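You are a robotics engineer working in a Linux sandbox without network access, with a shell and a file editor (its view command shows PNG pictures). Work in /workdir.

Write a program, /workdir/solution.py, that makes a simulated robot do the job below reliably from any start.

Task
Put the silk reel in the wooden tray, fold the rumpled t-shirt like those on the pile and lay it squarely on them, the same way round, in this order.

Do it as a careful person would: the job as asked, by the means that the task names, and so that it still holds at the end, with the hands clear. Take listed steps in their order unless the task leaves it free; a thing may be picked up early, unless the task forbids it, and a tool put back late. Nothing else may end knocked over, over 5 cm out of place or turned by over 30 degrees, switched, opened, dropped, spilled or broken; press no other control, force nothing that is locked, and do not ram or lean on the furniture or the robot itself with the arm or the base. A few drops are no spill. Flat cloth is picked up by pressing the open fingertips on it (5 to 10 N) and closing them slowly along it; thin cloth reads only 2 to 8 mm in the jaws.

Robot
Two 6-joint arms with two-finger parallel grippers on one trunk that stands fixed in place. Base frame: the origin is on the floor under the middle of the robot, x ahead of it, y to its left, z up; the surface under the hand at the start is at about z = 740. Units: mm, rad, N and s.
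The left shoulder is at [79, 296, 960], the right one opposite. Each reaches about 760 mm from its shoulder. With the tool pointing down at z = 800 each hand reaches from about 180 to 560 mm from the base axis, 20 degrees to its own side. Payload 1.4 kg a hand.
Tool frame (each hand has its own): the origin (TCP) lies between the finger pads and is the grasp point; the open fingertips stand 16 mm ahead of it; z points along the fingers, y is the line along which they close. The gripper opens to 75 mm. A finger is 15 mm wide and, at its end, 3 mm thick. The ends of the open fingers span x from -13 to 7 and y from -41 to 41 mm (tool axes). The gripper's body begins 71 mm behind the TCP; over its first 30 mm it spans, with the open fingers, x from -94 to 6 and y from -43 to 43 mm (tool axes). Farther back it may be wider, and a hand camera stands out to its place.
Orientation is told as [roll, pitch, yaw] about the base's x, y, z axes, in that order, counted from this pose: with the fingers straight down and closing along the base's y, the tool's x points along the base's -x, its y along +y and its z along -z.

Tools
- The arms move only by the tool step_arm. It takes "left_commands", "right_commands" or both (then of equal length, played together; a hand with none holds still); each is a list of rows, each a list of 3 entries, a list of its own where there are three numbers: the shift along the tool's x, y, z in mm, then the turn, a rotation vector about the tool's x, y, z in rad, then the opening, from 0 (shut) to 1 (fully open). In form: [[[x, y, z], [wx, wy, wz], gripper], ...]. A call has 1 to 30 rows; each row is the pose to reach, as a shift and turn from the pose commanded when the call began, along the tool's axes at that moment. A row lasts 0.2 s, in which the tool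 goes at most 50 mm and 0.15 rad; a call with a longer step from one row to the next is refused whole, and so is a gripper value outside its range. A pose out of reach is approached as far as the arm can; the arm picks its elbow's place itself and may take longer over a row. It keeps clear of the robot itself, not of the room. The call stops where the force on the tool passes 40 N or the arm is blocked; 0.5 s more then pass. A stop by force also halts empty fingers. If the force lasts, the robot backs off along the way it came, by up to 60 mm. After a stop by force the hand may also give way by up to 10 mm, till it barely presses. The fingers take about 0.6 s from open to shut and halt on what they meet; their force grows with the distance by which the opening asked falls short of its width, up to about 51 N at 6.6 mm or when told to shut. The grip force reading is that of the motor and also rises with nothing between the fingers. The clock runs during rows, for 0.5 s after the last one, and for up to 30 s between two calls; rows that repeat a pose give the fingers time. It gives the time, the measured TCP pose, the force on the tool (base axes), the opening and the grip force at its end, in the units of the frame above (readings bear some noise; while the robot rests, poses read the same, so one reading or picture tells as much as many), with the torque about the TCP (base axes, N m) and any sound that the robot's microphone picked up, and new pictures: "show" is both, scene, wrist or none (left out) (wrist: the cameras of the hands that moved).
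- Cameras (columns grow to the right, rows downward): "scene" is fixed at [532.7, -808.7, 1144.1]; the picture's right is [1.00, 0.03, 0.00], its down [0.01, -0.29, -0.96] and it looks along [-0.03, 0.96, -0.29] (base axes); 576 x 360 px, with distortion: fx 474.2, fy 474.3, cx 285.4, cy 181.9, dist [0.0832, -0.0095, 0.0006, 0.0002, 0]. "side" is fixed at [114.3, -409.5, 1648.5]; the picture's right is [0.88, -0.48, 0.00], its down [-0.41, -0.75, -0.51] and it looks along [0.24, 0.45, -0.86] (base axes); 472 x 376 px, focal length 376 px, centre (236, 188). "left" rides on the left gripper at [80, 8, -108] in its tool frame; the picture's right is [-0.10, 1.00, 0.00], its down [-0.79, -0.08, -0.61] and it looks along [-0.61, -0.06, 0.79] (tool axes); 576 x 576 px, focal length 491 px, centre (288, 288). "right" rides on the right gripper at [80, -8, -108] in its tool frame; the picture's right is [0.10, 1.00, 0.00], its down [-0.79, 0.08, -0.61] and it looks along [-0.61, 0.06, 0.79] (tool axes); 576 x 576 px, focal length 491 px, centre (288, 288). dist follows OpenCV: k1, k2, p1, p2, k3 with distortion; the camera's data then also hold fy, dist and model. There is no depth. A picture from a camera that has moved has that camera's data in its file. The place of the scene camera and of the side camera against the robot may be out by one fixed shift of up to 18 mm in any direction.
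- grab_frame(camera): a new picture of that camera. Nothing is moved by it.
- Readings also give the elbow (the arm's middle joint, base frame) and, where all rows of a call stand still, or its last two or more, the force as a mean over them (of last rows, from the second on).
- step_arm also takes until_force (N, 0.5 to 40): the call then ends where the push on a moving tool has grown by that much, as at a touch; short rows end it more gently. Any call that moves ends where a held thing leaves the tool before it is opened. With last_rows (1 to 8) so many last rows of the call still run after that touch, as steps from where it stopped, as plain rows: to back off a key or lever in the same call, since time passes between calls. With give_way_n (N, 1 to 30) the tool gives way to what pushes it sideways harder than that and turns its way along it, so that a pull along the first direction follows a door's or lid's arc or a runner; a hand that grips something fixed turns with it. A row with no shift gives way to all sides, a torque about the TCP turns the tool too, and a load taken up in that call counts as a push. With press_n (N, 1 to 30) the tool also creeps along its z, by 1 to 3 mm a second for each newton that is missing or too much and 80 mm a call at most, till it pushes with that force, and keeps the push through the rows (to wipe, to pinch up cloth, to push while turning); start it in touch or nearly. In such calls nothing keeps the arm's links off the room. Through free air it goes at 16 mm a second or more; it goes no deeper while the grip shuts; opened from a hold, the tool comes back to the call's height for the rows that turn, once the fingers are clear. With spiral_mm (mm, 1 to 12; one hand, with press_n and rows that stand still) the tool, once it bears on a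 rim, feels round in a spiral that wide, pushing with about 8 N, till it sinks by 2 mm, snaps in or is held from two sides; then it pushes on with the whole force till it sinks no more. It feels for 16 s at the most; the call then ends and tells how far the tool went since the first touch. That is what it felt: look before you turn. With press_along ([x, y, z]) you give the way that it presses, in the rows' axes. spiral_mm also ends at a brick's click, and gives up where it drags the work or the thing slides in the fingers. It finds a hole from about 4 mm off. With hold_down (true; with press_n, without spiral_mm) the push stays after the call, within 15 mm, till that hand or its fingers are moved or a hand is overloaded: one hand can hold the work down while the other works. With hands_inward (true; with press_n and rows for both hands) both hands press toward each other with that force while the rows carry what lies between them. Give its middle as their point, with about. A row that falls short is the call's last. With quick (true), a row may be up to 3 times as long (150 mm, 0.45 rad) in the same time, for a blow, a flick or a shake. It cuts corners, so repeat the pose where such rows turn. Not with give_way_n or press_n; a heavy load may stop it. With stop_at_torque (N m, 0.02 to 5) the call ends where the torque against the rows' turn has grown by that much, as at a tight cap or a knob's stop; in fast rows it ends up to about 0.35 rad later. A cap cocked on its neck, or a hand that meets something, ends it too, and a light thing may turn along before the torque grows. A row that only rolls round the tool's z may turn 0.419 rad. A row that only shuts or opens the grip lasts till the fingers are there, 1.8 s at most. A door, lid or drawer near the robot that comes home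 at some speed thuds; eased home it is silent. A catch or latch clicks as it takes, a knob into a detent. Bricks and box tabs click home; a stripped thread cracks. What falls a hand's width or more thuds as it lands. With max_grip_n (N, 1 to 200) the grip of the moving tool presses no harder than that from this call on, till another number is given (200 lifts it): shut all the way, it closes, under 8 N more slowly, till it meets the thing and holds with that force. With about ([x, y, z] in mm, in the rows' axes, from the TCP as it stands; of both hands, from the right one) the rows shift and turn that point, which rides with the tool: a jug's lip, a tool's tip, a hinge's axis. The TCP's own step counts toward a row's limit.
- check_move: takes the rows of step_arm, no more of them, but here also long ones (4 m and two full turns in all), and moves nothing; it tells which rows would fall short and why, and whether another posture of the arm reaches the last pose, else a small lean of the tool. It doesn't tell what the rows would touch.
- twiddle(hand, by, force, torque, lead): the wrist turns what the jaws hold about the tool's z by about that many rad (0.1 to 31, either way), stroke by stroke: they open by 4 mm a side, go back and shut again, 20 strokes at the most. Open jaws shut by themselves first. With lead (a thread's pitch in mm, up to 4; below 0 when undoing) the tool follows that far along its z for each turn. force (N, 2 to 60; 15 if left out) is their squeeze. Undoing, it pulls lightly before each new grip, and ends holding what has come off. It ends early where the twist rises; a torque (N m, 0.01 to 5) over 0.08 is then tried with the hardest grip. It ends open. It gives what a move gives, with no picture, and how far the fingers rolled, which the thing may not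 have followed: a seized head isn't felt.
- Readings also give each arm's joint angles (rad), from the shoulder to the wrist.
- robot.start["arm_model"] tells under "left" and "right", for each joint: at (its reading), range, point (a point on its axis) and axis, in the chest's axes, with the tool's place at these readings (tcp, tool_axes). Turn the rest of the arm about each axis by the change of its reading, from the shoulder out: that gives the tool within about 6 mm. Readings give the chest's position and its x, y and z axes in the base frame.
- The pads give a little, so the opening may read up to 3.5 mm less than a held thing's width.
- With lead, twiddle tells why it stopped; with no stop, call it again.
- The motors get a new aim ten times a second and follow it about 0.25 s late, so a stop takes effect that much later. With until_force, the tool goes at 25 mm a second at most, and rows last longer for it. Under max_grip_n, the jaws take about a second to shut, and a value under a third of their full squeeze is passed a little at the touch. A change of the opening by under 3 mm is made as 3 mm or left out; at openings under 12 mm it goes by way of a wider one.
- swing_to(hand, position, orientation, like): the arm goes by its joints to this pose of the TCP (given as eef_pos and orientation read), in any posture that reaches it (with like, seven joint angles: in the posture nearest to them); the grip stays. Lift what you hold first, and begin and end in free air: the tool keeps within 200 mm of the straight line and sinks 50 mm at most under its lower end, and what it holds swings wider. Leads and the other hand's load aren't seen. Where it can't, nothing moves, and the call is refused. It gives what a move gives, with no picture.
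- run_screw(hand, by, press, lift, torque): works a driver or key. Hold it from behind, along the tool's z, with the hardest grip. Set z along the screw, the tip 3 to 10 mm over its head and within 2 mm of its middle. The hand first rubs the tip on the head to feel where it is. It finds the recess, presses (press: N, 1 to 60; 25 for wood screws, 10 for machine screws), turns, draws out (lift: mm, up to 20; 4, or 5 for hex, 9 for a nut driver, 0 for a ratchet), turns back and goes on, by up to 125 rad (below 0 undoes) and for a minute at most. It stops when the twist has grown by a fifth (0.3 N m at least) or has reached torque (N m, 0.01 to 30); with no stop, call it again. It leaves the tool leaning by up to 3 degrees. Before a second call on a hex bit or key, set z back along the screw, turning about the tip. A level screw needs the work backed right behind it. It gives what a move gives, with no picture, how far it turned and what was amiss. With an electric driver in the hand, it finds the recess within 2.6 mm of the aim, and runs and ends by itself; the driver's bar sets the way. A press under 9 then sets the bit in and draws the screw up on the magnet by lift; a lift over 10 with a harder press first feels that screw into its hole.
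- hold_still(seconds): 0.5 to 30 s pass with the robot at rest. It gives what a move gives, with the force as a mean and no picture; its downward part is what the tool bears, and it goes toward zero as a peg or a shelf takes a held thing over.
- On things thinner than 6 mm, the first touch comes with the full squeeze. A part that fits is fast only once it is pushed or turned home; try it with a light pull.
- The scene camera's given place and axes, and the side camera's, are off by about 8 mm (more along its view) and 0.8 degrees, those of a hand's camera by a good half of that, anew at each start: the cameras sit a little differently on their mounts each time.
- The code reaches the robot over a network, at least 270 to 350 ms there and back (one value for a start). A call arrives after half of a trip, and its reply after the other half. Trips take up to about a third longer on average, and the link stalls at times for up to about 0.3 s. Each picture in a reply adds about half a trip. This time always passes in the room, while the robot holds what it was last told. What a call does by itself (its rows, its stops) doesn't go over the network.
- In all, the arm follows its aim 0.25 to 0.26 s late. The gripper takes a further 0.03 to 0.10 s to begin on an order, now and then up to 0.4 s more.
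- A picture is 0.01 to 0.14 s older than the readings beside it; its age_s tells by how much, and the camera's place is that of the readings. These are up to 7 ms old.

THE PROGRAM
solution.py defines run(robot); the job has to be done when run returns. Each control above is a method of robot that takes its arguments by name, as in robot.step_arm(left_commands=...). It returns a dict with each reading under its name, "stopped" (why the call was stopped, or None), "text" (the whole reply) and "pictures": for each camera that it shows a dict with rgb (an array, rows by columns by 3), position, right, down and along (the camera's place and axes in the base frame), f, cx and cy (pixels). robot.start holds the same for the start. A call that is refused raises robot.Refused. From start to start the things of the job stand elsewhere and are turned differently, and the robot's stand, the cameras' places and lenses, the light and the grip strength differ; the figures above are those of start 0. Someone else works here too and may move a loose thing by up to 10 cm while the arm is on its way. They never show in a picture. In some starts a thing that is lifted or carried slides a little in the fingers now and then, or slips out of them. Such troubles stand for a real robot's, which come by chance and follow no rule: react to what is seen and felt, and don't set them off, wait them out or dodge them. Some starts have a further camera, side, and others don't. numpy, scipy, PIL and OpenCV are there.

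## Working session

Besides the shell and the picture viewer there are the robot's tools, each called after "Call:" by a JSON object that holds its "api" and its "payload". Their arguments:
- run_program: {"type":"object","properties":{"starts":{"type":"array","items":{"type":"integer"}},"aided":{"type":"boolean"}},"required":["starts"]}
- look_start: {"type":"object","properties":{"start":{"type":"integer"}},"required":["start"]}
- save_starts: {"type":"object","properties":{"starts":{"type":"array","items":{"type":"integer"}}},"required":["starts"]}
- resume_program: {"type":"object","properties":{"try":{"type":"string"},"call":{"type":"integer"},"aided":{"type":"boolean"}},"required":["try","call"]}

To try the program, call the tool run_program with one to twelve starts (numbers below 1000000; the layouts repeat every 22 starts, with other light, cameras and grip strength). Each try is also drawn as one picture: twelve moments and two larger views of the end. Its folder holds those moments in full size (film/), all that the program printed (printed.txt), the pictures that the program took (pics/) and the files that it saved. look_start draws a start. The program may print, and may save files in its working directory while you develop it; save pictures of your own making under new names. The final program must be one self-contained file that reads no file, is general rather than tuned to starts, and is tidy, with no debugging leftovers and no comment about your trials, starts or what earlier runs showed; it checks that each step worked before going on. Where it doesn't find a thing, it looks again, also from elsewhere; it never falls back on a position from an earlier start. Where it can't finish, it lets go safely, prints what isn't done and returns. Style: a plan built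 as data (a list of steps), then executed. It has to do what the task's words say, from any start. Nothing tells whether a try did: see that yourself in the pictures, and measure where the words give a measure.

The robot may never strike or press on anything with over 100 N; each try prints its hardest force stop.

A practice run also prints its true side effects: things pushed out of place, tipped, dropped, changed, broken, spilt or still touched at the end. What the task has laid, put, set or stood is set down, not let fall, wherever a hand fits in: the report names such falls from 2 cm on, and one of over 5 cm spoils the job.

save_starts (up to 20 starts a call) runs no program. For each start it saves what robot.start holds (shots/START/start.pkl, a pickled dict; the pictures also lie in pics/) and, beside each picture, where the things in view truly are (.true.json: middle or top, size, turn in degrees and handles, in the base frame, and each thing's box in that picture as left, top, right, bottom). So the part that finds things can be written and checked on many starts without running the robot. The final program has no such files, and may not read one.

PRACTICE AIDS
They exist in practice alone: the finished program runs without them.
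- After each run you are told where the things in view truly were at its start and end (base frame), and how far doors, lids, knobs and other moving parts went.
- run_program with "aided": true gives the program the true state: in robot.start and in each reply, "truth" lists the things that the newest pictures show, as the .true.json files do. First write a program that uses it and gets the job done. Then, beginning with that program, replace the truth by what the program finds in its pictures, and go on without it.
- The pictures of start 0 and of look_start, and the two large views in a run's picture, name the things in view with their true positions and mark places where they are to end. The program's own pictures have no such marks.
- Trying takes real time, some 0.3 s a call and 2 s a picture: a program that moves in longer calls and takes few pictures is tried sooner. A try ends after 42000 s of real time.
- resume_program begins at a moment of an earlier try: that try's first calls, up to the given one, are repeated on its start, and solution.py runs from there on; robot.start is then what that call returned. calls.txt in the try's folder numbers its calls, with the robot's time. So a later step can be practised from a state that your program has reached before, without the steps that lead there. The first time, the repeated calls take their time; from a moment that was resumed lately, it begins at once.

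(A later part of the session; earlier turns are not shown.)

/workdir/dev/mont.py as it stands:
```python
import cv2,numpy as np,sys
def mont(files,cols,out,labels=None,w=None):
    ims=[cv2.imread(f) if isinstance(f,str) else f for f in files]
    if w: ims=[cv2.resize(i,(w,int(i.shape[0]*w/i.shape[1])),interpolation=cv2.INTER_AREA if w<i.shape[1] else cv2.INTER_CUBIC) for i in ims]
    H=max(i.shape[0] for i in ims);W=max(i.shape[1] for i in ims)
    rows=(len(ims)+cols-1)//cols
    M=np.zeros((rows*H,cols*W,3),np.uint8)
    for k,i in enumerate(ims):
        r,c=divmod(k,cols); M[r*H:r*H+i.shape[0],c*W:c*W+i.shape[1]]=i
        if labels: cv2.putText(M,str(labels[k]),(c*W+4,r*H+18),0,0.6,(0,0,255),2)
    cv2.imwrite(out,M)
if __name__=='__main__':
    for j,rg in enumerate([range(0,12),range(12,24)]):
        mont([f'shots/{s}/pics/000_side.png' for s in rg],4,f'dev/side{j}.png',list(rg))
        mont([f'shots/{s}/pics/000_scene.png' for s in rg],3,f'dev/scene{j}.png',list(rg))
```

Call:
{"api": "run_program", "payload": {"starts": [15,37,59,81,103,125,16,38,60,82], "aided": true}}

```text
start 15: the program ran to its end; ended at 60 s after 23 calls; force stops 0; side effects: none; picture: runs/006_start15/film.png
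truly, at the start (base frame, mm): silk reel middle [532.0, -309.0, 761.0], turned 12.0 degrees; wooden tray top [266.0, 271.0, 744.0], turned -117.0 degrees; rumpled t-shirt middle [411.0, 54.0, 748.0], its own corners (two of the hem, then the upper outer ends) [[331.0, 202.0, 742.0], [216.0, -26.0, 742.0], [467.0, -183.0, 743.0], [458.0, 255.0, 741.0]], the middle of its top edge [586.0, 55.0, 742.0], 67% lying open; wooden tray middle [266.0, 271.0, 750.0], turned -117.0 degrees; folded yellow t-shirt middle [338.0, -367.0, 771.0], turned -89.0 degrees; folded yellow t-shirt middle [349.0, -374.0, 750.0], turned -91.0 degrees
truly, at the end (base frame, mm): silk reel middle [532.0, -309.0, 761.0], turned 12.0 degrees; wooden tray top [266.0, 271.0, 744.0], turned -117.0 degrees; rumpled t-shirt middle [437.0, -28.0, 749.0], its own corners (two of the hem, then the upper outer ends) [[568.0, 90.0, 750.0], [573.0, -160.0, 750.0], [334.0, -193.0, 741.0], [351.0, 128.0, 741.0]], the middle of its top edge [245.0, -26.0, 748.0], 72% lying open; folded yellow t-shirt middle [338.0, -367.0, 771.0], turned -89.0 degrees; folded yellow t-shirt middle [349.0, -374.0, 750.0], turned -91.0 degrees; wooden tray middle [266.0, 271.0, 750.0], turned -117.0 degrees

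start 37: the program ran to its end; ended at 47 s after 23 calls; force stops 0; side effects: none; picture: runs/006_start37/film.png
truly, at the start (base frame, mm): silk reel middle [532.0, -309.0, 761.0], turned 12.0 degrees; wooden tray top [266.0, 271.0, 744.0], turned -117.0 degrees; rumpled t-shirt middle [411.0, 54.0, 748.0], its own corners (two of the hem, then the upper outer ends) [[331.0, 202.0, 742.0], [216.0, -26.0, 742.0], [467.0, -183.0, 743.0], [458.0, 255.0, 741.0]], the middle of its top edge [586.0, 55.0, 742.0], 67% lying open; wooden tray middle [266.0, 271.0, 750.0], turned -117.0 degrees; folded yellow t-shirt middle [338.0, -367.0, 771.0], turned -89.0 degrees; folded yellow t-shirt middle [349.0, -374.0, 750.0], turned -91.0 degrees
truly, at the end (base frame, mm): silk reel middle [532.0, -309.0, 761.0], turned 12.0 degrees; wooden tray top [266.0, 271.0, 744.0], turned -117.0 degrees; rumpled t-shirt middle [411.0, 54.0, 748.0], its own corners (two of the hem, then the upper outer ends) [[331.0, 202.0, 742.0], [216.0, -26.0, 742.0], [467.0, -183.0, 742.0], [458.0, 255.0, 741.0]], the middle of its top edge [586.0, 55.0, 742.0], 67% lying open; folded yellow t-shirt middle [338.0, -367.0, 771.0], turned -89.0 degrees; folded yellow t-shirt middle [349.0, -374.0, 750.0], turned -91.0 degrees; wooden tray middle [266.0, 271.0, 750.0], turned -117.0 degrees

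start 59: the program ran to its end; ended at 50 s after 23 calls; force stops 0; side effects: none; picture: runs/006_start59/film.png
truly, at the start (base frame, mm): silk reel middle [532.0, -309.0, 761.0], turned 12.0 degrees; wooden tray top [266.0, 271.0, 744.0], turned -117.0 degrees; rumpled t-shirt middle [411.0, 54.0, 748.0], its own corners (two of the hem, then the upper outer ends) [[331.0, 202.0, 742.0], [216.0, -26.0, 742.0], [467.0, -183.0, 743.0], [458.0, 255.0, 741.0]], the middle of its top edge [586.0, 55.0, 742.0], 67% lying open; folded yellow t-shirt middle [338.0, -367.0, 771.0], turned -89.0 degrees; folded yellow t-shirt middle [349.0, -374.0, 750.0], turned -91.0 degrees; wooden tray middle [266.0, 271.0, 750.0], turned -117.0 degrees; neck disc middle [319.0, -655.0, 744.0], turned -90.0 degrees
truly, at the end (base frame, mm): silk reel middle [532.0, -309.0, 761.0], turned 12.0 degrees; wooden tray top [266.0, 271.0, 744.0], turned -117.0 degrees; rumpled t-shirt middle [411.0, 54.0, 748.0], its own corners (two of the hem, then the upper outer ends) [[325.0, 199.0, 742.0], [217.0, -28.0, 742.0], [467.0, -183.0, 742.0], [458.0, 255.0, 741.0]], the middle of its top edge [586.0, 55.0, 742.0], 67% lying open; wooden tray middle [266.0, 271.0, 750.0], turned -117.0 degrees; folded yellow t-shirt middle [338.0, -367.0, 771.0], turned -89.0 degrees; folded yellow t-shirt middle [349.0, -374.0, 750.0], turned -91.0 degrees

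start 81: the program ran to its end; ended at 58 s after 23 calls; force stops 0; side effects: none; picture: runs/006_start81/film.png
truly, at the start (base frame, mm): silk reel middle [532.0, -309.0, 761.0], turned 12.0 degrees; wooden tray top [266.0, 271.0, 744.0], turned -117.0 degrees; rumpled t-shirt middle [411.0, 54.0, 748.0], its own corners (two of the hem, then the upper outer ends) [[331.0, 202.0, 742.0], [216.0, -26.0, 742.0], [467.0, -183.0, 743.0], [458.0, 255.0, 741.0]], the middle of its top edge [586.0, 55.0, 742.0], 67% lying open; wooden tray middle [266.0, 271.0, 750.0], turned -117.0 degrees; folded yellow t-shirt middle [338.0, -367.0, 771.0], turned -89.0 degrees; folded yellow t-shirt middle [349.0, -374.0, 750.0], turned -91.0 degrees
truly, at the end (base frame, mm): silk reel middle [532.0, -309.0, 761.0], turned 12.0 degrees; wooden tray top [266.0, 271.0, 744.0], turned -117.0 degrees; rumpled t-shirt middle [332.0, -38.0, 746.0], its own corners (two of the hem, then the upper outer ends) [[206.0, 67.0, 770.0], [156.0, -199.0, 764.0], [435.0, -248.0, 741.0], [365.0, 161.0, 741.0]], the middle of its top edge [518.0, -5.0, 742.0], 83% lying open; folded yellow t-shirt middle [338.0, -367.0, 771.0], turned -89.0 degrees; wooden tray middle [266.0, 271.0, 750.0], turned -117.0 degrees; folded yellow t-shirt middle [349.0, -374.0, 750.0], turned -91.0 degrees

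start 103: the program ran to its end; ended at 51 s after 23 calls; force stops 0; side effects: none; picture: runs/006_start103/film.png
truly, at the start (base frame, mm): silk reel middle [532.0, -309.0, 761.0], turned 12.0 degrees; wooden tray top [266.0, 271.0, 744.0], turned -117.0 degrees; rumpled t-shirt middle [411.0, 54.0, 748.0], its own corners (two of the hem, then the upper outer ends) [[331.0, 202.0, 742.0], [216.0, -26.0, 742.0], [467.0, -183.0, 743.0], [458.0, 255.0, 741.0]], the middle of its top edge [586.0, 55.0, 742.0], 67% lying open; folded yellow t-shirt middle [338.0, -367.0, 771.0], turned -89.0 degrees; wooden tray middle [266.0, 271.0, 750.0], turned -117.0 degrees; folded yellow t-shirt middle [349.0, -374.0, 750.0], turned -91.0 degrees; neck disc middle [319.0, -655.0, 744.0], turned -90.0 degrees
truly, at the end (base frame, mm): silk reel middle [532.0, -309.0, 761.0], turned 12.0 degrees; wooden tray top [266.0, 271.0, 744.0], turned -117.0 degrees; rumpled t-shirt middle [411.0, 54.0, 748.0], its own corners (two of the hem, then the upper outer ends) [[331.0, 202.0, 742.0], [216.0, -26.0, 742.0], [467.0, -183.0, 743.0], [458.0, 255.0, 741.0]], the middle of its top edge [586.0, 55.0, 742.0], 67% lying open; folded yellow t-shirt middle [338.0, -367.0, 771.0], turned -89.0 degrees; wooden tray middle [266.0, 271.0, 750.0], turned -117.0 degrees; folded yellow t-shirt middle [349.0, -374.0, 750.0], turned -91.0 degrees

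start 125: the program ran to its end; ended at 45 s after 23 calls; force stops 0; side effects: none; picture: runs/006_start125/film.png
truly, at the start (base frame, mm): silk reel middle [532.0, -309.0, 761.0], turned 12.0 degrees; wooden tray top [266.0, 271.0, 744.0], turned -117.0 degrees; rumpled t-shirt middle [411.0, 54.0, 748.0], its own corners (two of the hem, then the upper outer ends) [[331.0, 202.0, 742.0], [216.0, -26.0, 742.0], [467.0, -183.0, 743.0], [458.0, 255.0, 741.0]], the middle of its top edge [586.0, 55.0, 742.0], 67% lying open; wooden tray middle [266.0, 271.0, 750.0], turned -117.0 degrees; folded yellow t-shirt middle [338.0, -367.0, 771.0], turned -89.0 degrees; folded yellow t-shirt middle [349.0, -374.0, 750.0], turned -91.0 degrees
truly, at the end (base frame, mm): silk reel middle [532.0, -309.0, 761.0], turned 12.0 degrees; wooden tray top [266.0, 271.0, 744.0], turned -117.0 degrees; rumpled t-shirt middle [411.0, 54.0, 748.0], its own corners (two of the hem, then the upper outer ends) [[331.0, 202.0, 742.0], [216.0, -26.0, 742.0], [467.0, -183.0, 743.0], [458.0, 255.0, 741.0]], the middle of its top edge [586.0, 55.0, 742.0], 67% lying open; folded yellow t-shirt middle [338.0, -367.0, 771.0], turned -89.0 degrees; folded yellow t-shirt middle [349.0, -374.0, 750.0], turned -91.0 degrees; wooden tray middle [266.0, 271.0, 750.0], turned -117.0 degrees

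start 16: the program ran to its end; ended at 52 s after 22 calls; force stops 0; side effects: none; picture: runs/006_start16/film.png
truly, at the start (base frame, mm): silk reel middle [577.0, -325.0, 761.0], turned -42.0 degrees; wooden tray top [349.0, 303.0, 744.0], turned -107.0 degrees; rumpled t-shirt middle [424.0, -47.0, 748.0], its own corners (two of the hem, then the upper outer ends) [[344.0, 101.0, 742.0], [229.0, -127.0, 742.0], [480.0, -284.0, 743.0], [471.0, 154.0, 741.0]], the middle of its top edge [599.0, -46.0, 742.0], 67% lying open; folded yellow t-shirt middle [338.0, -417.0, 771.0], turned -89.0 degrees; folded yellow t-shirt middle [349.0, -424.0, 750.0], turned -91.0 degrees; wooden tray middle [349.0, 303.0, 750.0], turned -107.0 degrees
truly, at the end (base frame, mm): silk reel middle [577.0, -325.0, 761.0], turned -42.0 degrees; wooden tray top [349.0, 303.0, 744.0], turned -107.0 degrees; rumpled t-shirt middle [380.0, -52.0, 745.0], its own corners (two of the hem, then the upper outer ends) [[165.0, 90.0, 742.0], [172.0, -195.0, 742.0], [485.0, -288.0, 741.0], [475.0, 165.0, 741.0]], the middle of its top edge [583.0, -40.0, 742.0], 87% lying open; wooden tray middle [349.0, 303.0, 750.0], turned -107.0 degrees; folded yellow t-shirt middle [338.0, -417.0, 771.0], turned -89.0 degrees; folded yellow t-shirt middle [349.0, -424.0, 750.0], turned -91.0 degrees

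start 38: the program ran to its end; ended at 48 s after 22 calls; force stops 0; side effects: none; picture: runs/006_start38/film.png
truly, at the start (base frame, mm): silk reel middle [577.0, -325.0, 761.0], turned -42.0 degrees; wooden tray top [349.0, 303.0, 744.0], turned -107.0 degrees; rumpled t-shirt middle [424.0, -47.0, 748.0], its own corners (two of the hem, then the upper outer ends) [[344.0, 101.0, 742.0], [229.0, -127.0, 742.0], [480.0, -284.0, 743.0], [471.0, 154.0, 741.0]], the middle of its top edge [599.0, -46.0, 742.0], 67% lying open; folded yellow t-shirt middle [338.0, -417.0, 771.0], turned -89.0 degrees; wooden tray middle [349.0, 303.0, 750.0], turned -107.0 degrees; folded yellow t-shirt middle [349.0, -424.0, 750.0], turned -91.0 degrees; shoulder piece middle [222.0, -705.0, 753.0], turned -77.0 degrees
truly, at the end (base frame, mm): silk reel middle [577.0, -325.0, 761.0], turned -42.0 degrees; wooden tray top [349.0, 303.0, 744.0], turned -107.0 degrees; rumpled t-shirt middle [424.0, -47.0, 748.0], its own corners (two of the hem, then the upper outer ends) [[344.0, 101.0, 742.0], [231.0, -130.0, 742.0], [480.0, -284.0, 742.0], [471.0, 154.0, 741.0]], the middle of its top edge [599.0, -46.0, 742.0], 68% lying open; wooden tray middle [349.0, 303.0, 750.0], turned -107.0 degrees; folded yellow t-shirt middle [338.0, -417.0, 771.0], turned -89.0 degrees; folded yellow t-shirt middle [349.0, -424.0, 750.0], turned -91.0 degrees

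start 60: the program ran to its end; ended at 53 s after 22 calls; force stops 0; side effects: none; picture: runs/006_start60/film.png
truly, at the start (base frame, mm): silk reel middle [577.0, -325.0, 761.0], turned -42.0 degrees; wooden tray top [349.0, 303.0, 744.0], turned -107.0 degrees; rumpled t-shirt middle [424.0, -47.0, 748.0], its own corners (two of the hem, then the upper outer ends) [[344.0, 101.0, 742.0], [229.0, -127.0, 742.0], [480.0, -284.0, 743.0], [471.0, 154.0, 741.0]], the middle of its top edge [599.0, -46.0, 742.0], 67% lying open; folded yellow t-shirt middle [338.0, -417.0, 771.0], turned -89.0 degrees; folded yellow t-shirt middle [349.0, -424.0, 750.0], turned -91.0 degrees; wooden tray middle [349.0, 303.0, 750.0], turned -107.0 degrees
truly, at the end (base frame, mm): silk reel middle [577.0, -325.0, 761.0], turned -42.0 degrees; wooden tray top [349.0, 303.0, 744.0], turned -107.0 degrees; rumpled t-shirt middle [405.0, 26.0, 747.0], its own corners (two of the hem, then the upper outer ends) [[392.0, 283.0, 762.0], [178.0, 80.0, 742.0], [365.0, -234.0, 741.0], [473.0, 160.0, 741.0]], the middle of its top edge [575.0, -71.0, 742.0], 78% lying open; wooden tray middle [349.0, 303.0, 750.0], turned -107.0 degrees; folded yellow t-shirt middle [338.0, -417.0, 771.0], turned -89.0 degrees; folded yellow t-shirt middle [349.0, -424.0, 750.0], turned -91.0 degrees

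start 82: the program ran to its end; ended at 61 s after 24 calls; force stops 0; side effects: none; picture: runs/006_start82/film.png
truly, at the start (base frame, mm): silk reel middle [577.0, -325.0, 761.0], turned -42.0 degrees; wooden tray top [349.0, 303.0, 744.0], turned -107.0 degrees; rumpled t-shirt middle [424.0, -47.0, 748.0], its own corners (two of the hem, then the upper outer ends) [[344.0, 101.0, 742.0], [229.0, -127.0, 742.0], [480.0, -284.0, 743.0], [471.0, 154.0, 741.0]], the middle of its top edge [599.0, -46.0, 742.0], 67% lying open; wooden tray middle [349.0, 303.0, 750.0], turned -107.0 degrees; folded yellow t-shirt middle [338.0, -417.0, 771.0], turned -89.0 degrees; folded yellow t-shirt middle [349.0, -424.0, 750.0], turned -91.0 degrees
truly, at the end (base frame, mm): silk reel middle [577.0, -325.0, 761.0], turned -42.0 degrees; wooden tray top [349.0, 303.0, 744.0], turned -107.0 degrees; rumpled t-shirt middle [424.0, -47.0, 748.0], its own corners (two of the hem, then the upper outer ends) [[344.0, 101.0, 742.0], [229.0, -127.0, 742.0], [480.0, -284.0, 742.0], [471.0, 154.0, 741.0]], the middle of its top edge [599.0, -46.0, 742.0], 67% lying open; wooden tray middle [349.0, 303.0, 750.0], turned -107.0 degrees; folded yellow t-shirt middle [338.0, -417.0, 771.0], turned -89.0 degrees; folded yellow t-shirt middle [349.0, -424.0, 750.0], turned -91.0 degrees
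```

```bash
cd /workdir/runs; for s in 15 37 59 81 103 125 16 38 60 82; do echo "== $s"; head -1 006_start$s/log.txt;  grep -E "matches|pinch pose|pressed|gap|UNREACH" 006_start$s/log.txt; done; cat 006_start16/log.txt | cut -c1-400
```

```text
== 15
B along a
matches 477
pinch pose left [323.  169.9] [-46.6   0. ]
pinch pose right [245.5   0.7] [-17.5   0. ]
  pressed at {'left': array([ 0.1, -3.1,  1. ]), 'right': array([2.1, 2.8, 1.9])} [5.8, 2.9]
  gap left [ -4.6   0.1 -22.7] [0.1 1.  0.1] 3.2
  gap right [ -2.9  -3.7 -27.1] [-0.1  0.9 -0.1] 2.9
== 37
B across a
matches 860
pinch pose left [324.1 180.6] [-138.2    0. ]
pinch pose right [236.6  -8.2] [75.3  0. ]
  pressed at {'left': array([-2.2,  3.1,  6.6]), 'right': array([  7.2, -17. ,   3.3])} [0.0, 0.0]
  gap left [-6.   6.7 -7.1] [1.5 1.5 7.6] 0.0
  gap right [  4.9 -21.3 -12.9] [-1.5  1.4 -3.9] 0.0
== 59
C along c
matches 401
pinch pose left [322.  170.1] [-48.4   0. ]
pinch pose right [247.8  -0.4] [-17.5   0. ]
  pressed at {'left': array([ 2.4, -2.7,  1.6]), 'right': array([2.9, 2.2, 3.9])} [42.0, 42.0]
  gap left [-5.2  1.4  4.1] [0.2 0.7 0.2] 0.0
  gap right [-2.  -5.5 10.1] [-0.3  0.7 -0.1] 0.0
== 81
C across c
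matches 405
pinch pose left [326.1 182.6] [-138.2    0. ]
pinch pose right [236.4  -8.8] [72.5  0. ]
  pressed at {'left': array([15.4, -8.9, -0.1]), 'right': array([ 4.6, -8.8,  2. ])} [4.9, 5.2]
  gap left [-4.5  4.8 -0.8] [1.2 1.  4.2] 4.3
  gap right [  2.2 -12.5   1.6] [-1.1  1.4 -2.5] 4.9
== 103
D along a
matches 397
pinch pose left [559.8 177. ] [36.2 10. ]
pinch pose right [562.9 -87.2] [-30.5  20. ]
  pressed at {'left': array([ 3.3, -2.8, -3.5]), 'right': array([ 5.8, -1.6, -1.3])} [0.0, 0.0]
  gap left [ -3.2  -0.9 -35.9] [ 0.   1.4 -0.4] 0.0
  gap right [ -0.2  -6.6 -36.3] [-0.5  1.4  0. ] 0.0
== 125
E along b
matches 557
pinch pose left [559.8 177. ] [36.1 10. ]
pinch pose right [562.9 -85.2] [-30.5  25. ]
  pressed at {'left': array([ 1.3,  0.1, -1. ]), 'right': array([ 5.1, -2.2, -1.4])} [0.0, 0.0]
  gap left [ -3.2   1.2 -35.1] [ 0.2  1.5 -0.3] 0.0
  gap right [  2.8  -3.9 -31.2] [-0.8  1.4  0.2] 0.0
== 16
A along b
matches 681
pinch pose left [325.9  67. ] [-49.9   0. ]
pinch pose right [ 243.5 -103.3] [-17.5   0. ]
  pressed at {'left': array([ 1.8, -3.6, -0.1]), 'right': array([1.9, 3.8, 2.5])} [4.1, 4.6]
  gap left [ -4.1   2.7 -31.2] [0.4 1.3 0.5] 3.8
  gap right [ -1.9  -0.8 -17.5] [0.  0.7 0.2] 2.9
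== 38
A across a
matches 386
pinch pose left [329.5  74.7] [-139.9    0. ]
pinch pose right [ 234.4 -108.8] [72.5  0. ]
  pressed at {'left': array([-9.5, 26.8, -2.2]), 'right': array([ 1.1, -8.8,  1.7])} [0.0, 0.0]
  gap left [-14.6  31.1 -38.1] [ 3.2  2.4 19.3] 0.0
  gap right [ -3.2 -15.6 -43.7] [-2.6  3.  -5.7] 0.0
== 60
S along a
matches 377
pinch pose left [326.  66.] [-48.2   0. ]
pinch pose right [ 243.5 -103.3] [-17.5   0. ]
  pressed at {'left': array([ 2.4, -3.7, -0.2]), 'right': array([1.6, 3.1, 2. ])} [4.0, 4.8]
  gap left [ -4.8   3.3 -31.7] [0.4 0.9 0.3] 3.6
  gap right [ -3.1  -1.8 -18.5] [0.3 0.8 0.1] 2.8
== 82
D along c
matches 396
pinch pose left [561.3  71.6] [-141.9  -10. ]
pinch pose right [ 558.4 -192. ] [-33.1  10. ]
  pressed at {'left': array([ 2.8, -3.5, -5.9]), 'right': array([-2. ,  0.3, -4.7])} [0.0, 0.0]
  gap left [ -4.2   1.8 -11.5] [0.7 0.7 0.1] 0.0
  gap right [ -3.2  -0.5 -11. ] [-0.6  1.4  0.5] 0.0
A along b
1 step_arm real 3 t 2.5 l [292.8 332.4 950.2] w75.1 F[5.9 0.4 0.8] r [ 281.1 -361.9  952. ] w75.1 F[-3.   0.3 -0.6]  
2 step_arm real 2 t 4.5 l [ 359.4  302.4 1013.8] w75.1 F[-2.6  0.1 -3.2] r [ 350.6 -354.3 1011.8] w75.1 F[-2.8  0.5 -2.1]  
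3 step_arm real 2 t 7.1 l [453.2 233.1 912.1] w75.1 F[-1.   0.4  0.3] r [ 450.1 -231.   910.6] w75.1 F[-3.9 -1.2 -0.9]  
4 step_arm real 3 t 10.7 l [454.  233.2 911.1] w75.1 F[-1.9  0.5 -0.2] r [ 454.6 -231.7  910.6] w75.1 F[1.7 0.1 0.8]  
5 step_arm real 2 t 13.2 l [503.4 141.4 940.3] w75.1 F[-4.7  1.4 -1.3] r [ 505.7 -139.3  939.2] w75.1 F[-5.1 -1.6 -1.7]  
6 step_arm real 2 t 15.8 l [ 328.   126.9 1009. ] w75.1 F[-0.1  1.2 -0.4] r [ 331.5 -126.3 1010.6] w75.1 F[5.6 2.3 3.1]  
7 step_arm real 2 t 17.9 l [250.5 170.2 952. ] w75.1 F[ 2.9 -0.8 -0.1] r [ 249.2 -166.   951.5] w75.1 F[3.4 1.5 1.6]  
matches 681
left [334. 100.] [-7.6 -6.4] [ 6.6 -7.5]
pinch pose left [325.9  67. ] [-49.9   0. ]
right [ 216. -124.] [3.  9.5] [ 9.5 -3. ]
pinch pose right [ 243.5 -103.3] [-17.5   0. ]
8 step_arm real 3 t 23.7 l [325.8  70.6 831.7] w42.0 F[-3.8  3.4 -0.3] r [255.5 -94.  824.4] w42.0 F[2.1 1.9 1.5]  
9 step_arm real 2 t 25.1 l [331.8  65.3 768.6] w42.0 F[0.4 0.3 1.9] r [255.9 -91.8 766.1] w42.0 F[-0.3 -1.2  2.5]  
10 step_arm real 112 t 32.1 l [330.2  63.3 757.1] w4.1 F[-1.6  0.4  9.3] r [256.8 -90.4 757.7] w4.6 F[-0.9 -1.8  9.7]  
  pressed at {'left': array([ 1.8, -3.6, -0.1]), 'right': array([1.9, 3.8, 2.5])} [4.1, 4.6]
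11 step_arm real 19 t 33.8 l [324.3  69.5 786.1] w3.8 F[-1.4  2.4 -2.3] r [253.  -95.1 797.6] w2.9 F[ 0.3  0.3 -1.8]  
  gap left [ -4.1   2.7 -31.2] [0.4 1.3 0.5] 3.8
  gap right [ -1.9  -0.8 -17.5] [0.  0.7 0.2] 2.9
12 step_arm real 45 t 37.0 l [302.   71.9 982.1] w3.8 F[-3.1  2.6 -1.5] r [ 308.9 -156.2  969.3] w2.9 F[-0.5  0.3 -1.6]  
13 grab_frame real 5 t None   
14 grab_frame real 8 t None   
   TRUTH hang {'centre': [416.0, -49.0, 810.0], 'corners': [[464.0, 171.0, 742.0], [290.0, -174.0, 944.0], [472.0, -293.0, 742.0], [596.0, -14.0, 748.0]], 'top_z': 978.0, 'own_corners': [[282.0, 83.0, 961.0], [290.0, -174.0, 944.0], [482.0, -286.0, 741.0], [474.0, 165.0, 741.0]], 'lies_open': 0.65, 'neck': [585.0, -41.0, 742.0]}
15 step_arm real 44 t 41.3 l [184.7  65.6 773.9] w3.8 F[0.3 1.3 2.8] r [ 192.8 -153.9  765.8] w2.9 F[ 0.9 -0.6  2.1]  
16 grab_frame real 4 t None   
   TRUTH down {'centre': [380.0, -52.0, 745.0], 'corners': [[167.0, 79.0, 752.0], [176.0, -178.0, 742.0], [474.0, -294.0, 742.0], [592.0, -13.0, 748.0]], 'top_z': 770.0, 'own_corners': [[167.0, 79.0, 752.0], [176.0, -178.0, 742.0], [485.0, -288.0, 741.0], [475.0, 165.0, 741.0]], 'lies_open': 0.86, 'neck': [583.0, -40.0, 742.0]}
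17 step_arm real 12 t 43.1 l [183.8  66.8 772.3] w29.9 F[-0.4  0.7  0.5] r [ 191.9 -154.7  765. ] w29.9 F[-0.3 -0.2  2.2]  
18 step_arm real 8 t 44.5 l [181.1  70.5 835.1] w29.9 F[-0.6  0.9 -2.6] r [ 187.1 -158.4  828.9] w29.9 F[ 0.8 -0.7 -2.5]  
19 step_arm real 2 t 46.8 l [250.1 163.3 956.5] w75.1 F[-3.1  1.4 -0.9] r [ 258.4 -159.4  949.1] w75.1 F[-2.6 -1.5 -1. ]  
20 step_arm real 2 t 48.8 l [ 327.7  123.8 1016.1] w75.1 F[-1.1  0.2 -1.5] r [ 336.1 -118.9 1012.5] w75.1 F[-3.2 -2.3 -2.6]  
21 step_arm real 2 t 51.0 l [ 376.2  244.  1015.7] w75.1 F[-0.4  0.7 -0.6] r [ 386.1 -242.6 1013.5] w75.1 F[-2.8  1.1 -2. ]  
22 grab_frame real 1 t None   
   TRUTH end {'centre': [380.0, -52.0, 745.0], 'corners': [[475.0, 165.0, 741.0], [165.0, 90.0, 742.0], [172.0, -195.0, 742.0], [485.0, -288.0, 741.0]], 'top_z': 771.0, 'own_corners': [[165.0, 90.0, 742.0], [172.0, -195.0, 742.0], [485.0, -288.0, 741.0], [475.0, 165.0, 741.0]], 'lies_open': 0.87, 'neck': [583.0, -40.0, 742.0]}
```

```bash
cd /workdir/dev; python3 -c "
from mont import mont;import glob,cv2
F=[];L=[]
for s in (15,81,16,60):
    for f in sorted(glob.glob(f'../runs/006_start{s}/m_*')): F.append(cv2.imread(f)[60:400,120:640]);L.append(s)
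mont(F,2,'t.png',L,w=780)
"
```

```text
(no output)
```

View /workdir/dev/t.png

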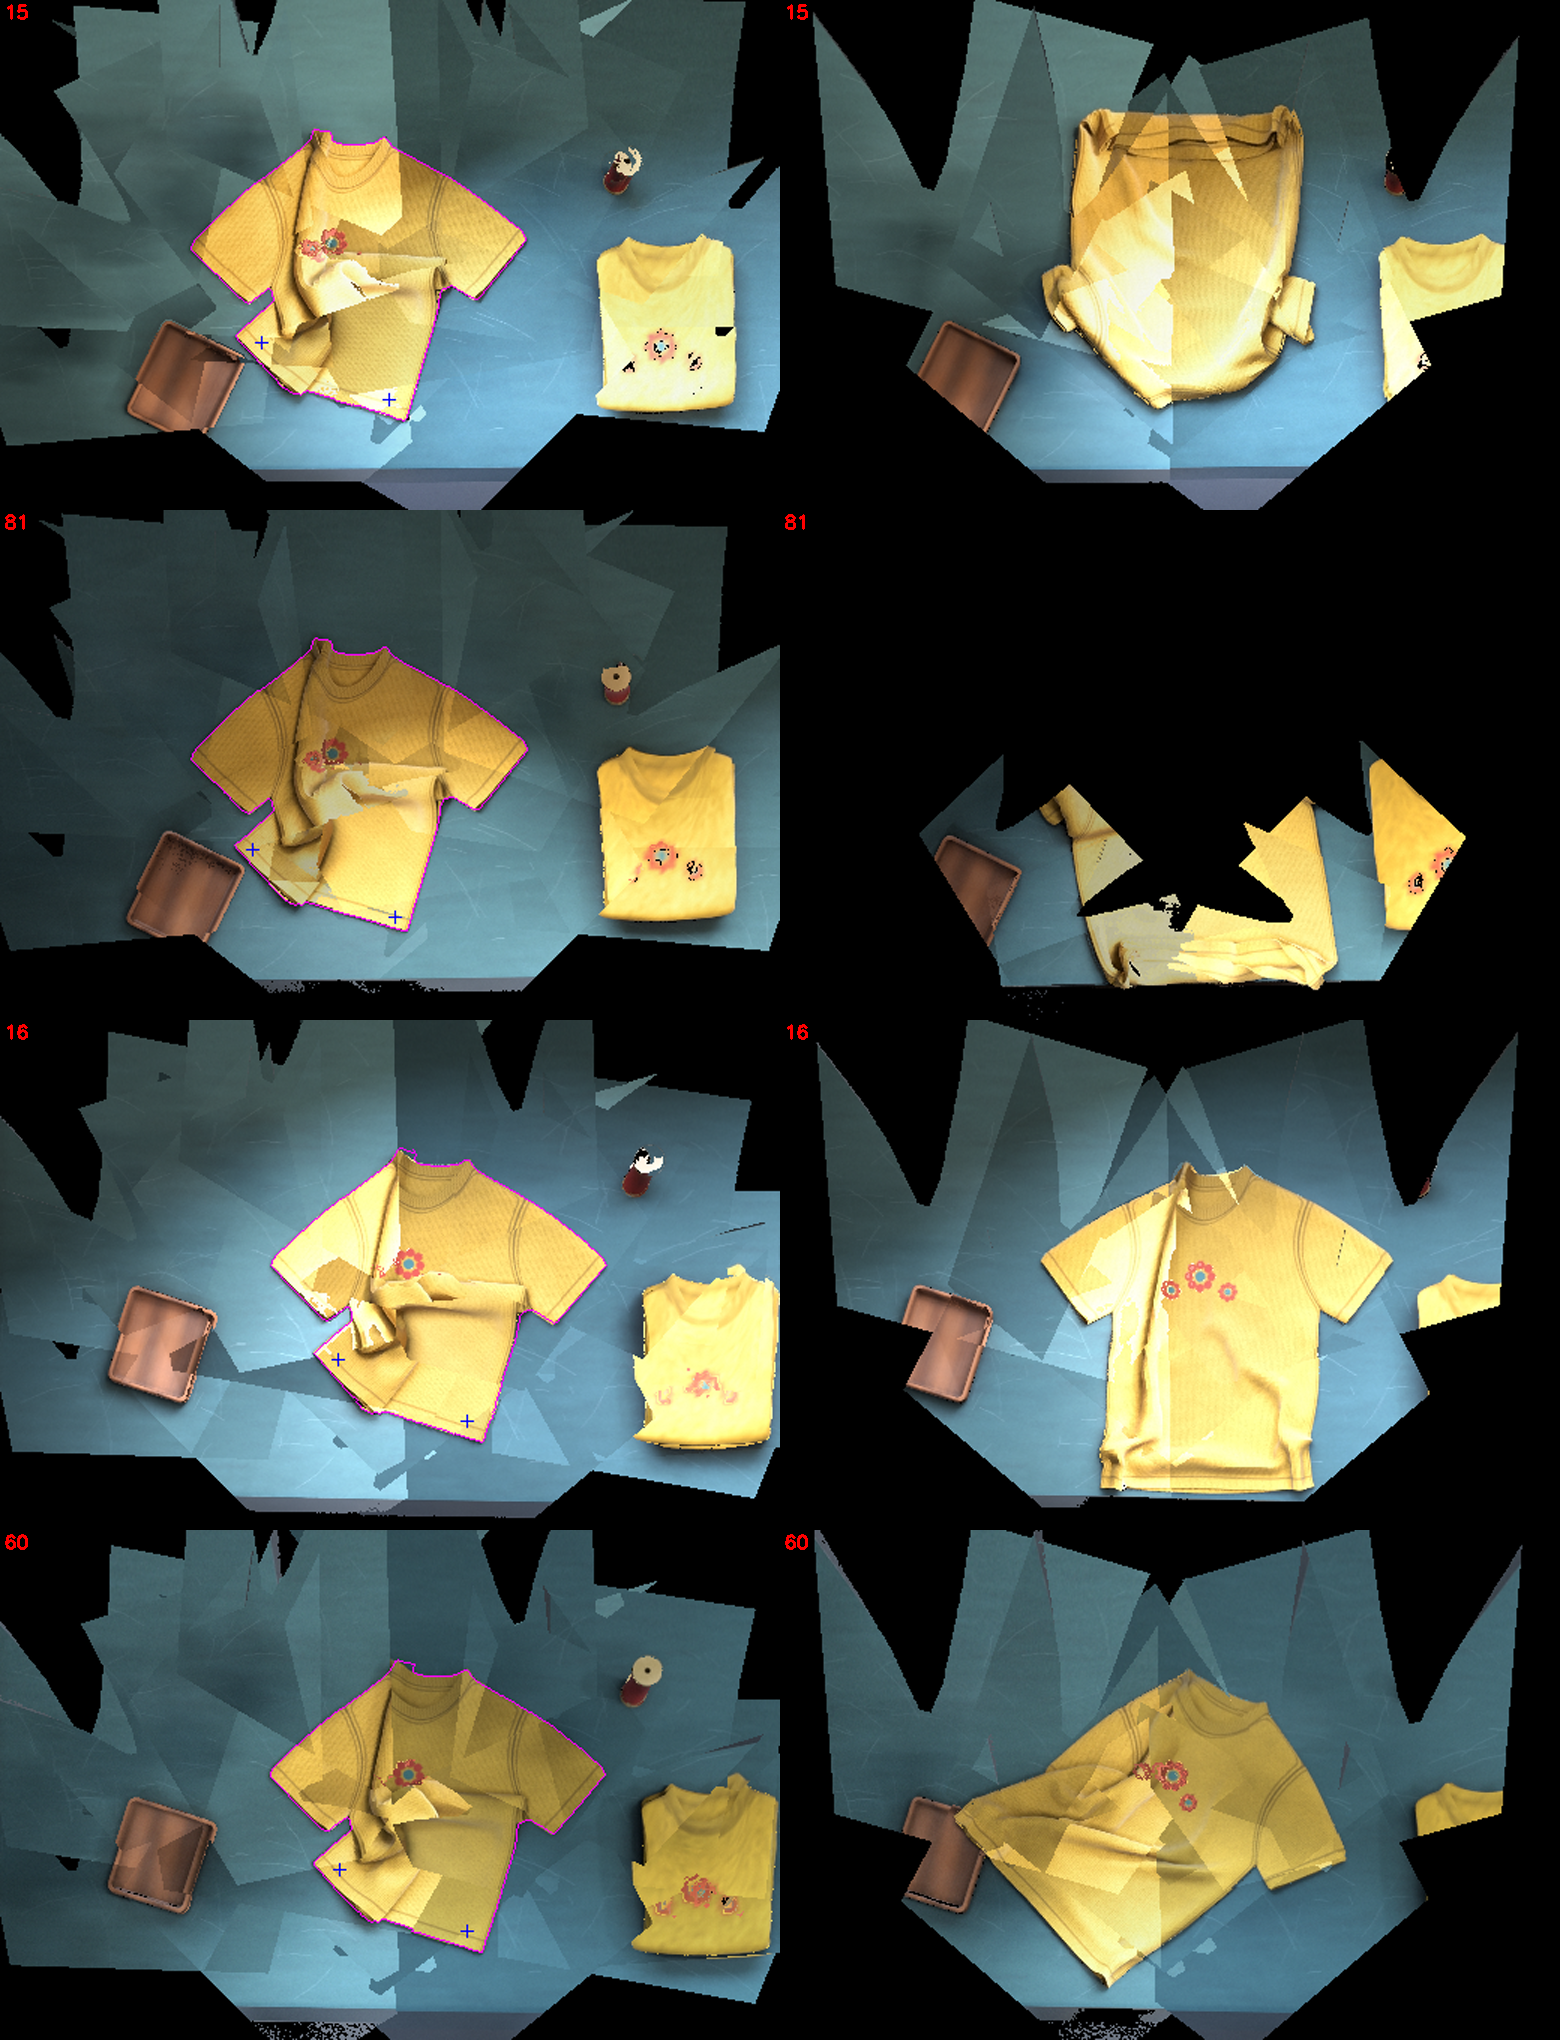

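```bash
cd /workdir/runs; for s in 59 81 103 82; do echo "== $s"; grep -E "^(8|9|10|11) " 006_start$s/log.txt | cut -c1-400; done; cd ../dev;  python3 -c "
from mont import mont;import glob,cv2
F=[];L=[]
for s in (103,125,82,59):
    for f in sorted(glob.glob(f'../runs/006_start{s}/m_*')): F.append(cv2.imread(f)[100:330,250:530]);L.append(s)
mont(F,4,'t.png',L,w=400)
"; ls ../runs/006_start103 ../runs/006_start103/film
```

```text
== 59
8 step_arm real 3 t 23.8 l [319.1 167.7 829. ] w42.0 F[ 0.2 -0.3  1.6] r [252.6  -2.9 831.8] w42.0 F[2.  0.3 1.2]  
9 step_arm real 4 t 25.3 l [320.3 166.4 765. ] w42.0 F[-1.2 -0.2  1.8] r [252.2  -3.2 767.6] w42.0 F[-1.3  0.   1.7]  
10 step_arm real 15 t 26.7 l [320.2 166.4 757.1] w42.0 F[-1.6  0.8  8.7] r [251.4  -2.7 759.4] w42.0 F[ 0.2 -0.2  2. ]  
11 step_arm real 27 t 28.6 l [313.  170.3 819.7] w0.0 F[ 0.1 -0.3 -2.3] r [246.7 -10.1 825.7] w0.0 F[-0.6 -0.5 -1.7]  
== 81
8 step_arm real 4 t 24.4 l [321.8 179.8 826.2] w42.0 F[ 2.6 -1.2 -0.4] r [240.8 -30.  841.1] w42.0 F[-2.4 -4.1  1.1]  
9 step_arm real 1 t 25.8 l [323.9 177.9 767.7] w42.0 F[ 0.1 -0.9  1.8] r [241.4 -27.3 779.5] w42.0 F[-0.1 -0.1  1.8]  
10 step_arm real 122 t 35.3 l [338.5 169.8 753.9] w4.9 F[-1.4 -1.3 11.4] r [239.8 -26.8 760.2] w5.2 F[-0.1 -0.8  7.4]  
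11 step_arm real 23 t 37.2 l [319.6 182.8 813.1] w4.3 F[-0.7 -0.5 -1.5] r [237.8 -30.3 820. ] w4.9 F[ 0.5  0.2 -1.9]  
== 103
8 step_arm real 3 t 23.7 l [548.3 169.9 833.9] w42.0 F[-7.9  1.3 -0.4] r [551.6 -87.5 833.2] w42.0 F[-5.9 -3.  -0.5]  
9 step_arm real 1 t 25.1 l [555.4 168.4 775.3] w42.0 F[ 0.7 -1.6  1.4] r [558.5 -83.7 773.9] w42.0 F[7.  3.2 1.2]  
10 step_arm real 2 t 28.0 l [556.9 169.1 756.5] w0.0 F[-10.2   2.9   3.9] r [562.8 -89.8 756.1] w0.0 F[-8.8 -2.5  2.4]  
11 step_arm real 6 t 29.6 l [550.3 171.  784.2] w0.0 F[-0.4  0.6 -2.1] r [556.9 -94.8 781.2] w0.0 F[-0.2  0.7 -2.4]  
== 82
8 step_arm real 4 t 24.4 l [564.6  74.1 837.8] w42.1 F[-10.    5.5  -0.8] r [ 568.1 -179.1  840.9] w42.1 F[-4.2 -0.9 -0.4]  
9 step_arm real 1 t 25.9 l [565.9  72.3 777.4] w42.1 F[-5.2  3.1  1.1] r [ 572.5 -178.1  780.4] w42.1 F[2.1 0.6 0.4]  
10 step_arm real 23 t 30.3 l [568.9  71.9 755.7] w0.0 F[-4.7  3.4  3.2] r [ 571.1 -182.6  759.3] w0.0 F[-5.8 -2.7  3.2]  
11 step_arm real 4 t 32.3 l [561.5  77.3 810. ] w0.0 F[ 4.1 -2.9 -1.3] r [ 569.  -183.6  813.2] w0.0 F[-4.  -0.6 -1.3]  
../runs/006_start103:
calls.txt
film
film.png
log.txt
m_007_start.png
m_022_end.png
pics
printed.txt
rec.pkl
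s_013_hang_side.jpg
s_014_hang_scene.jpg
s_017_down_side.jpg
s_023_end_side.jpg
solution.py

../runs/006_start103/film:
00_0s.png
01_7s.png
02_7s.png
03_13s.png
04_24s.png
05_30s.png
06_30s.png
07_34s.png
08_42s.png
09_48s.png
10_48s.png
11_51s.png
```

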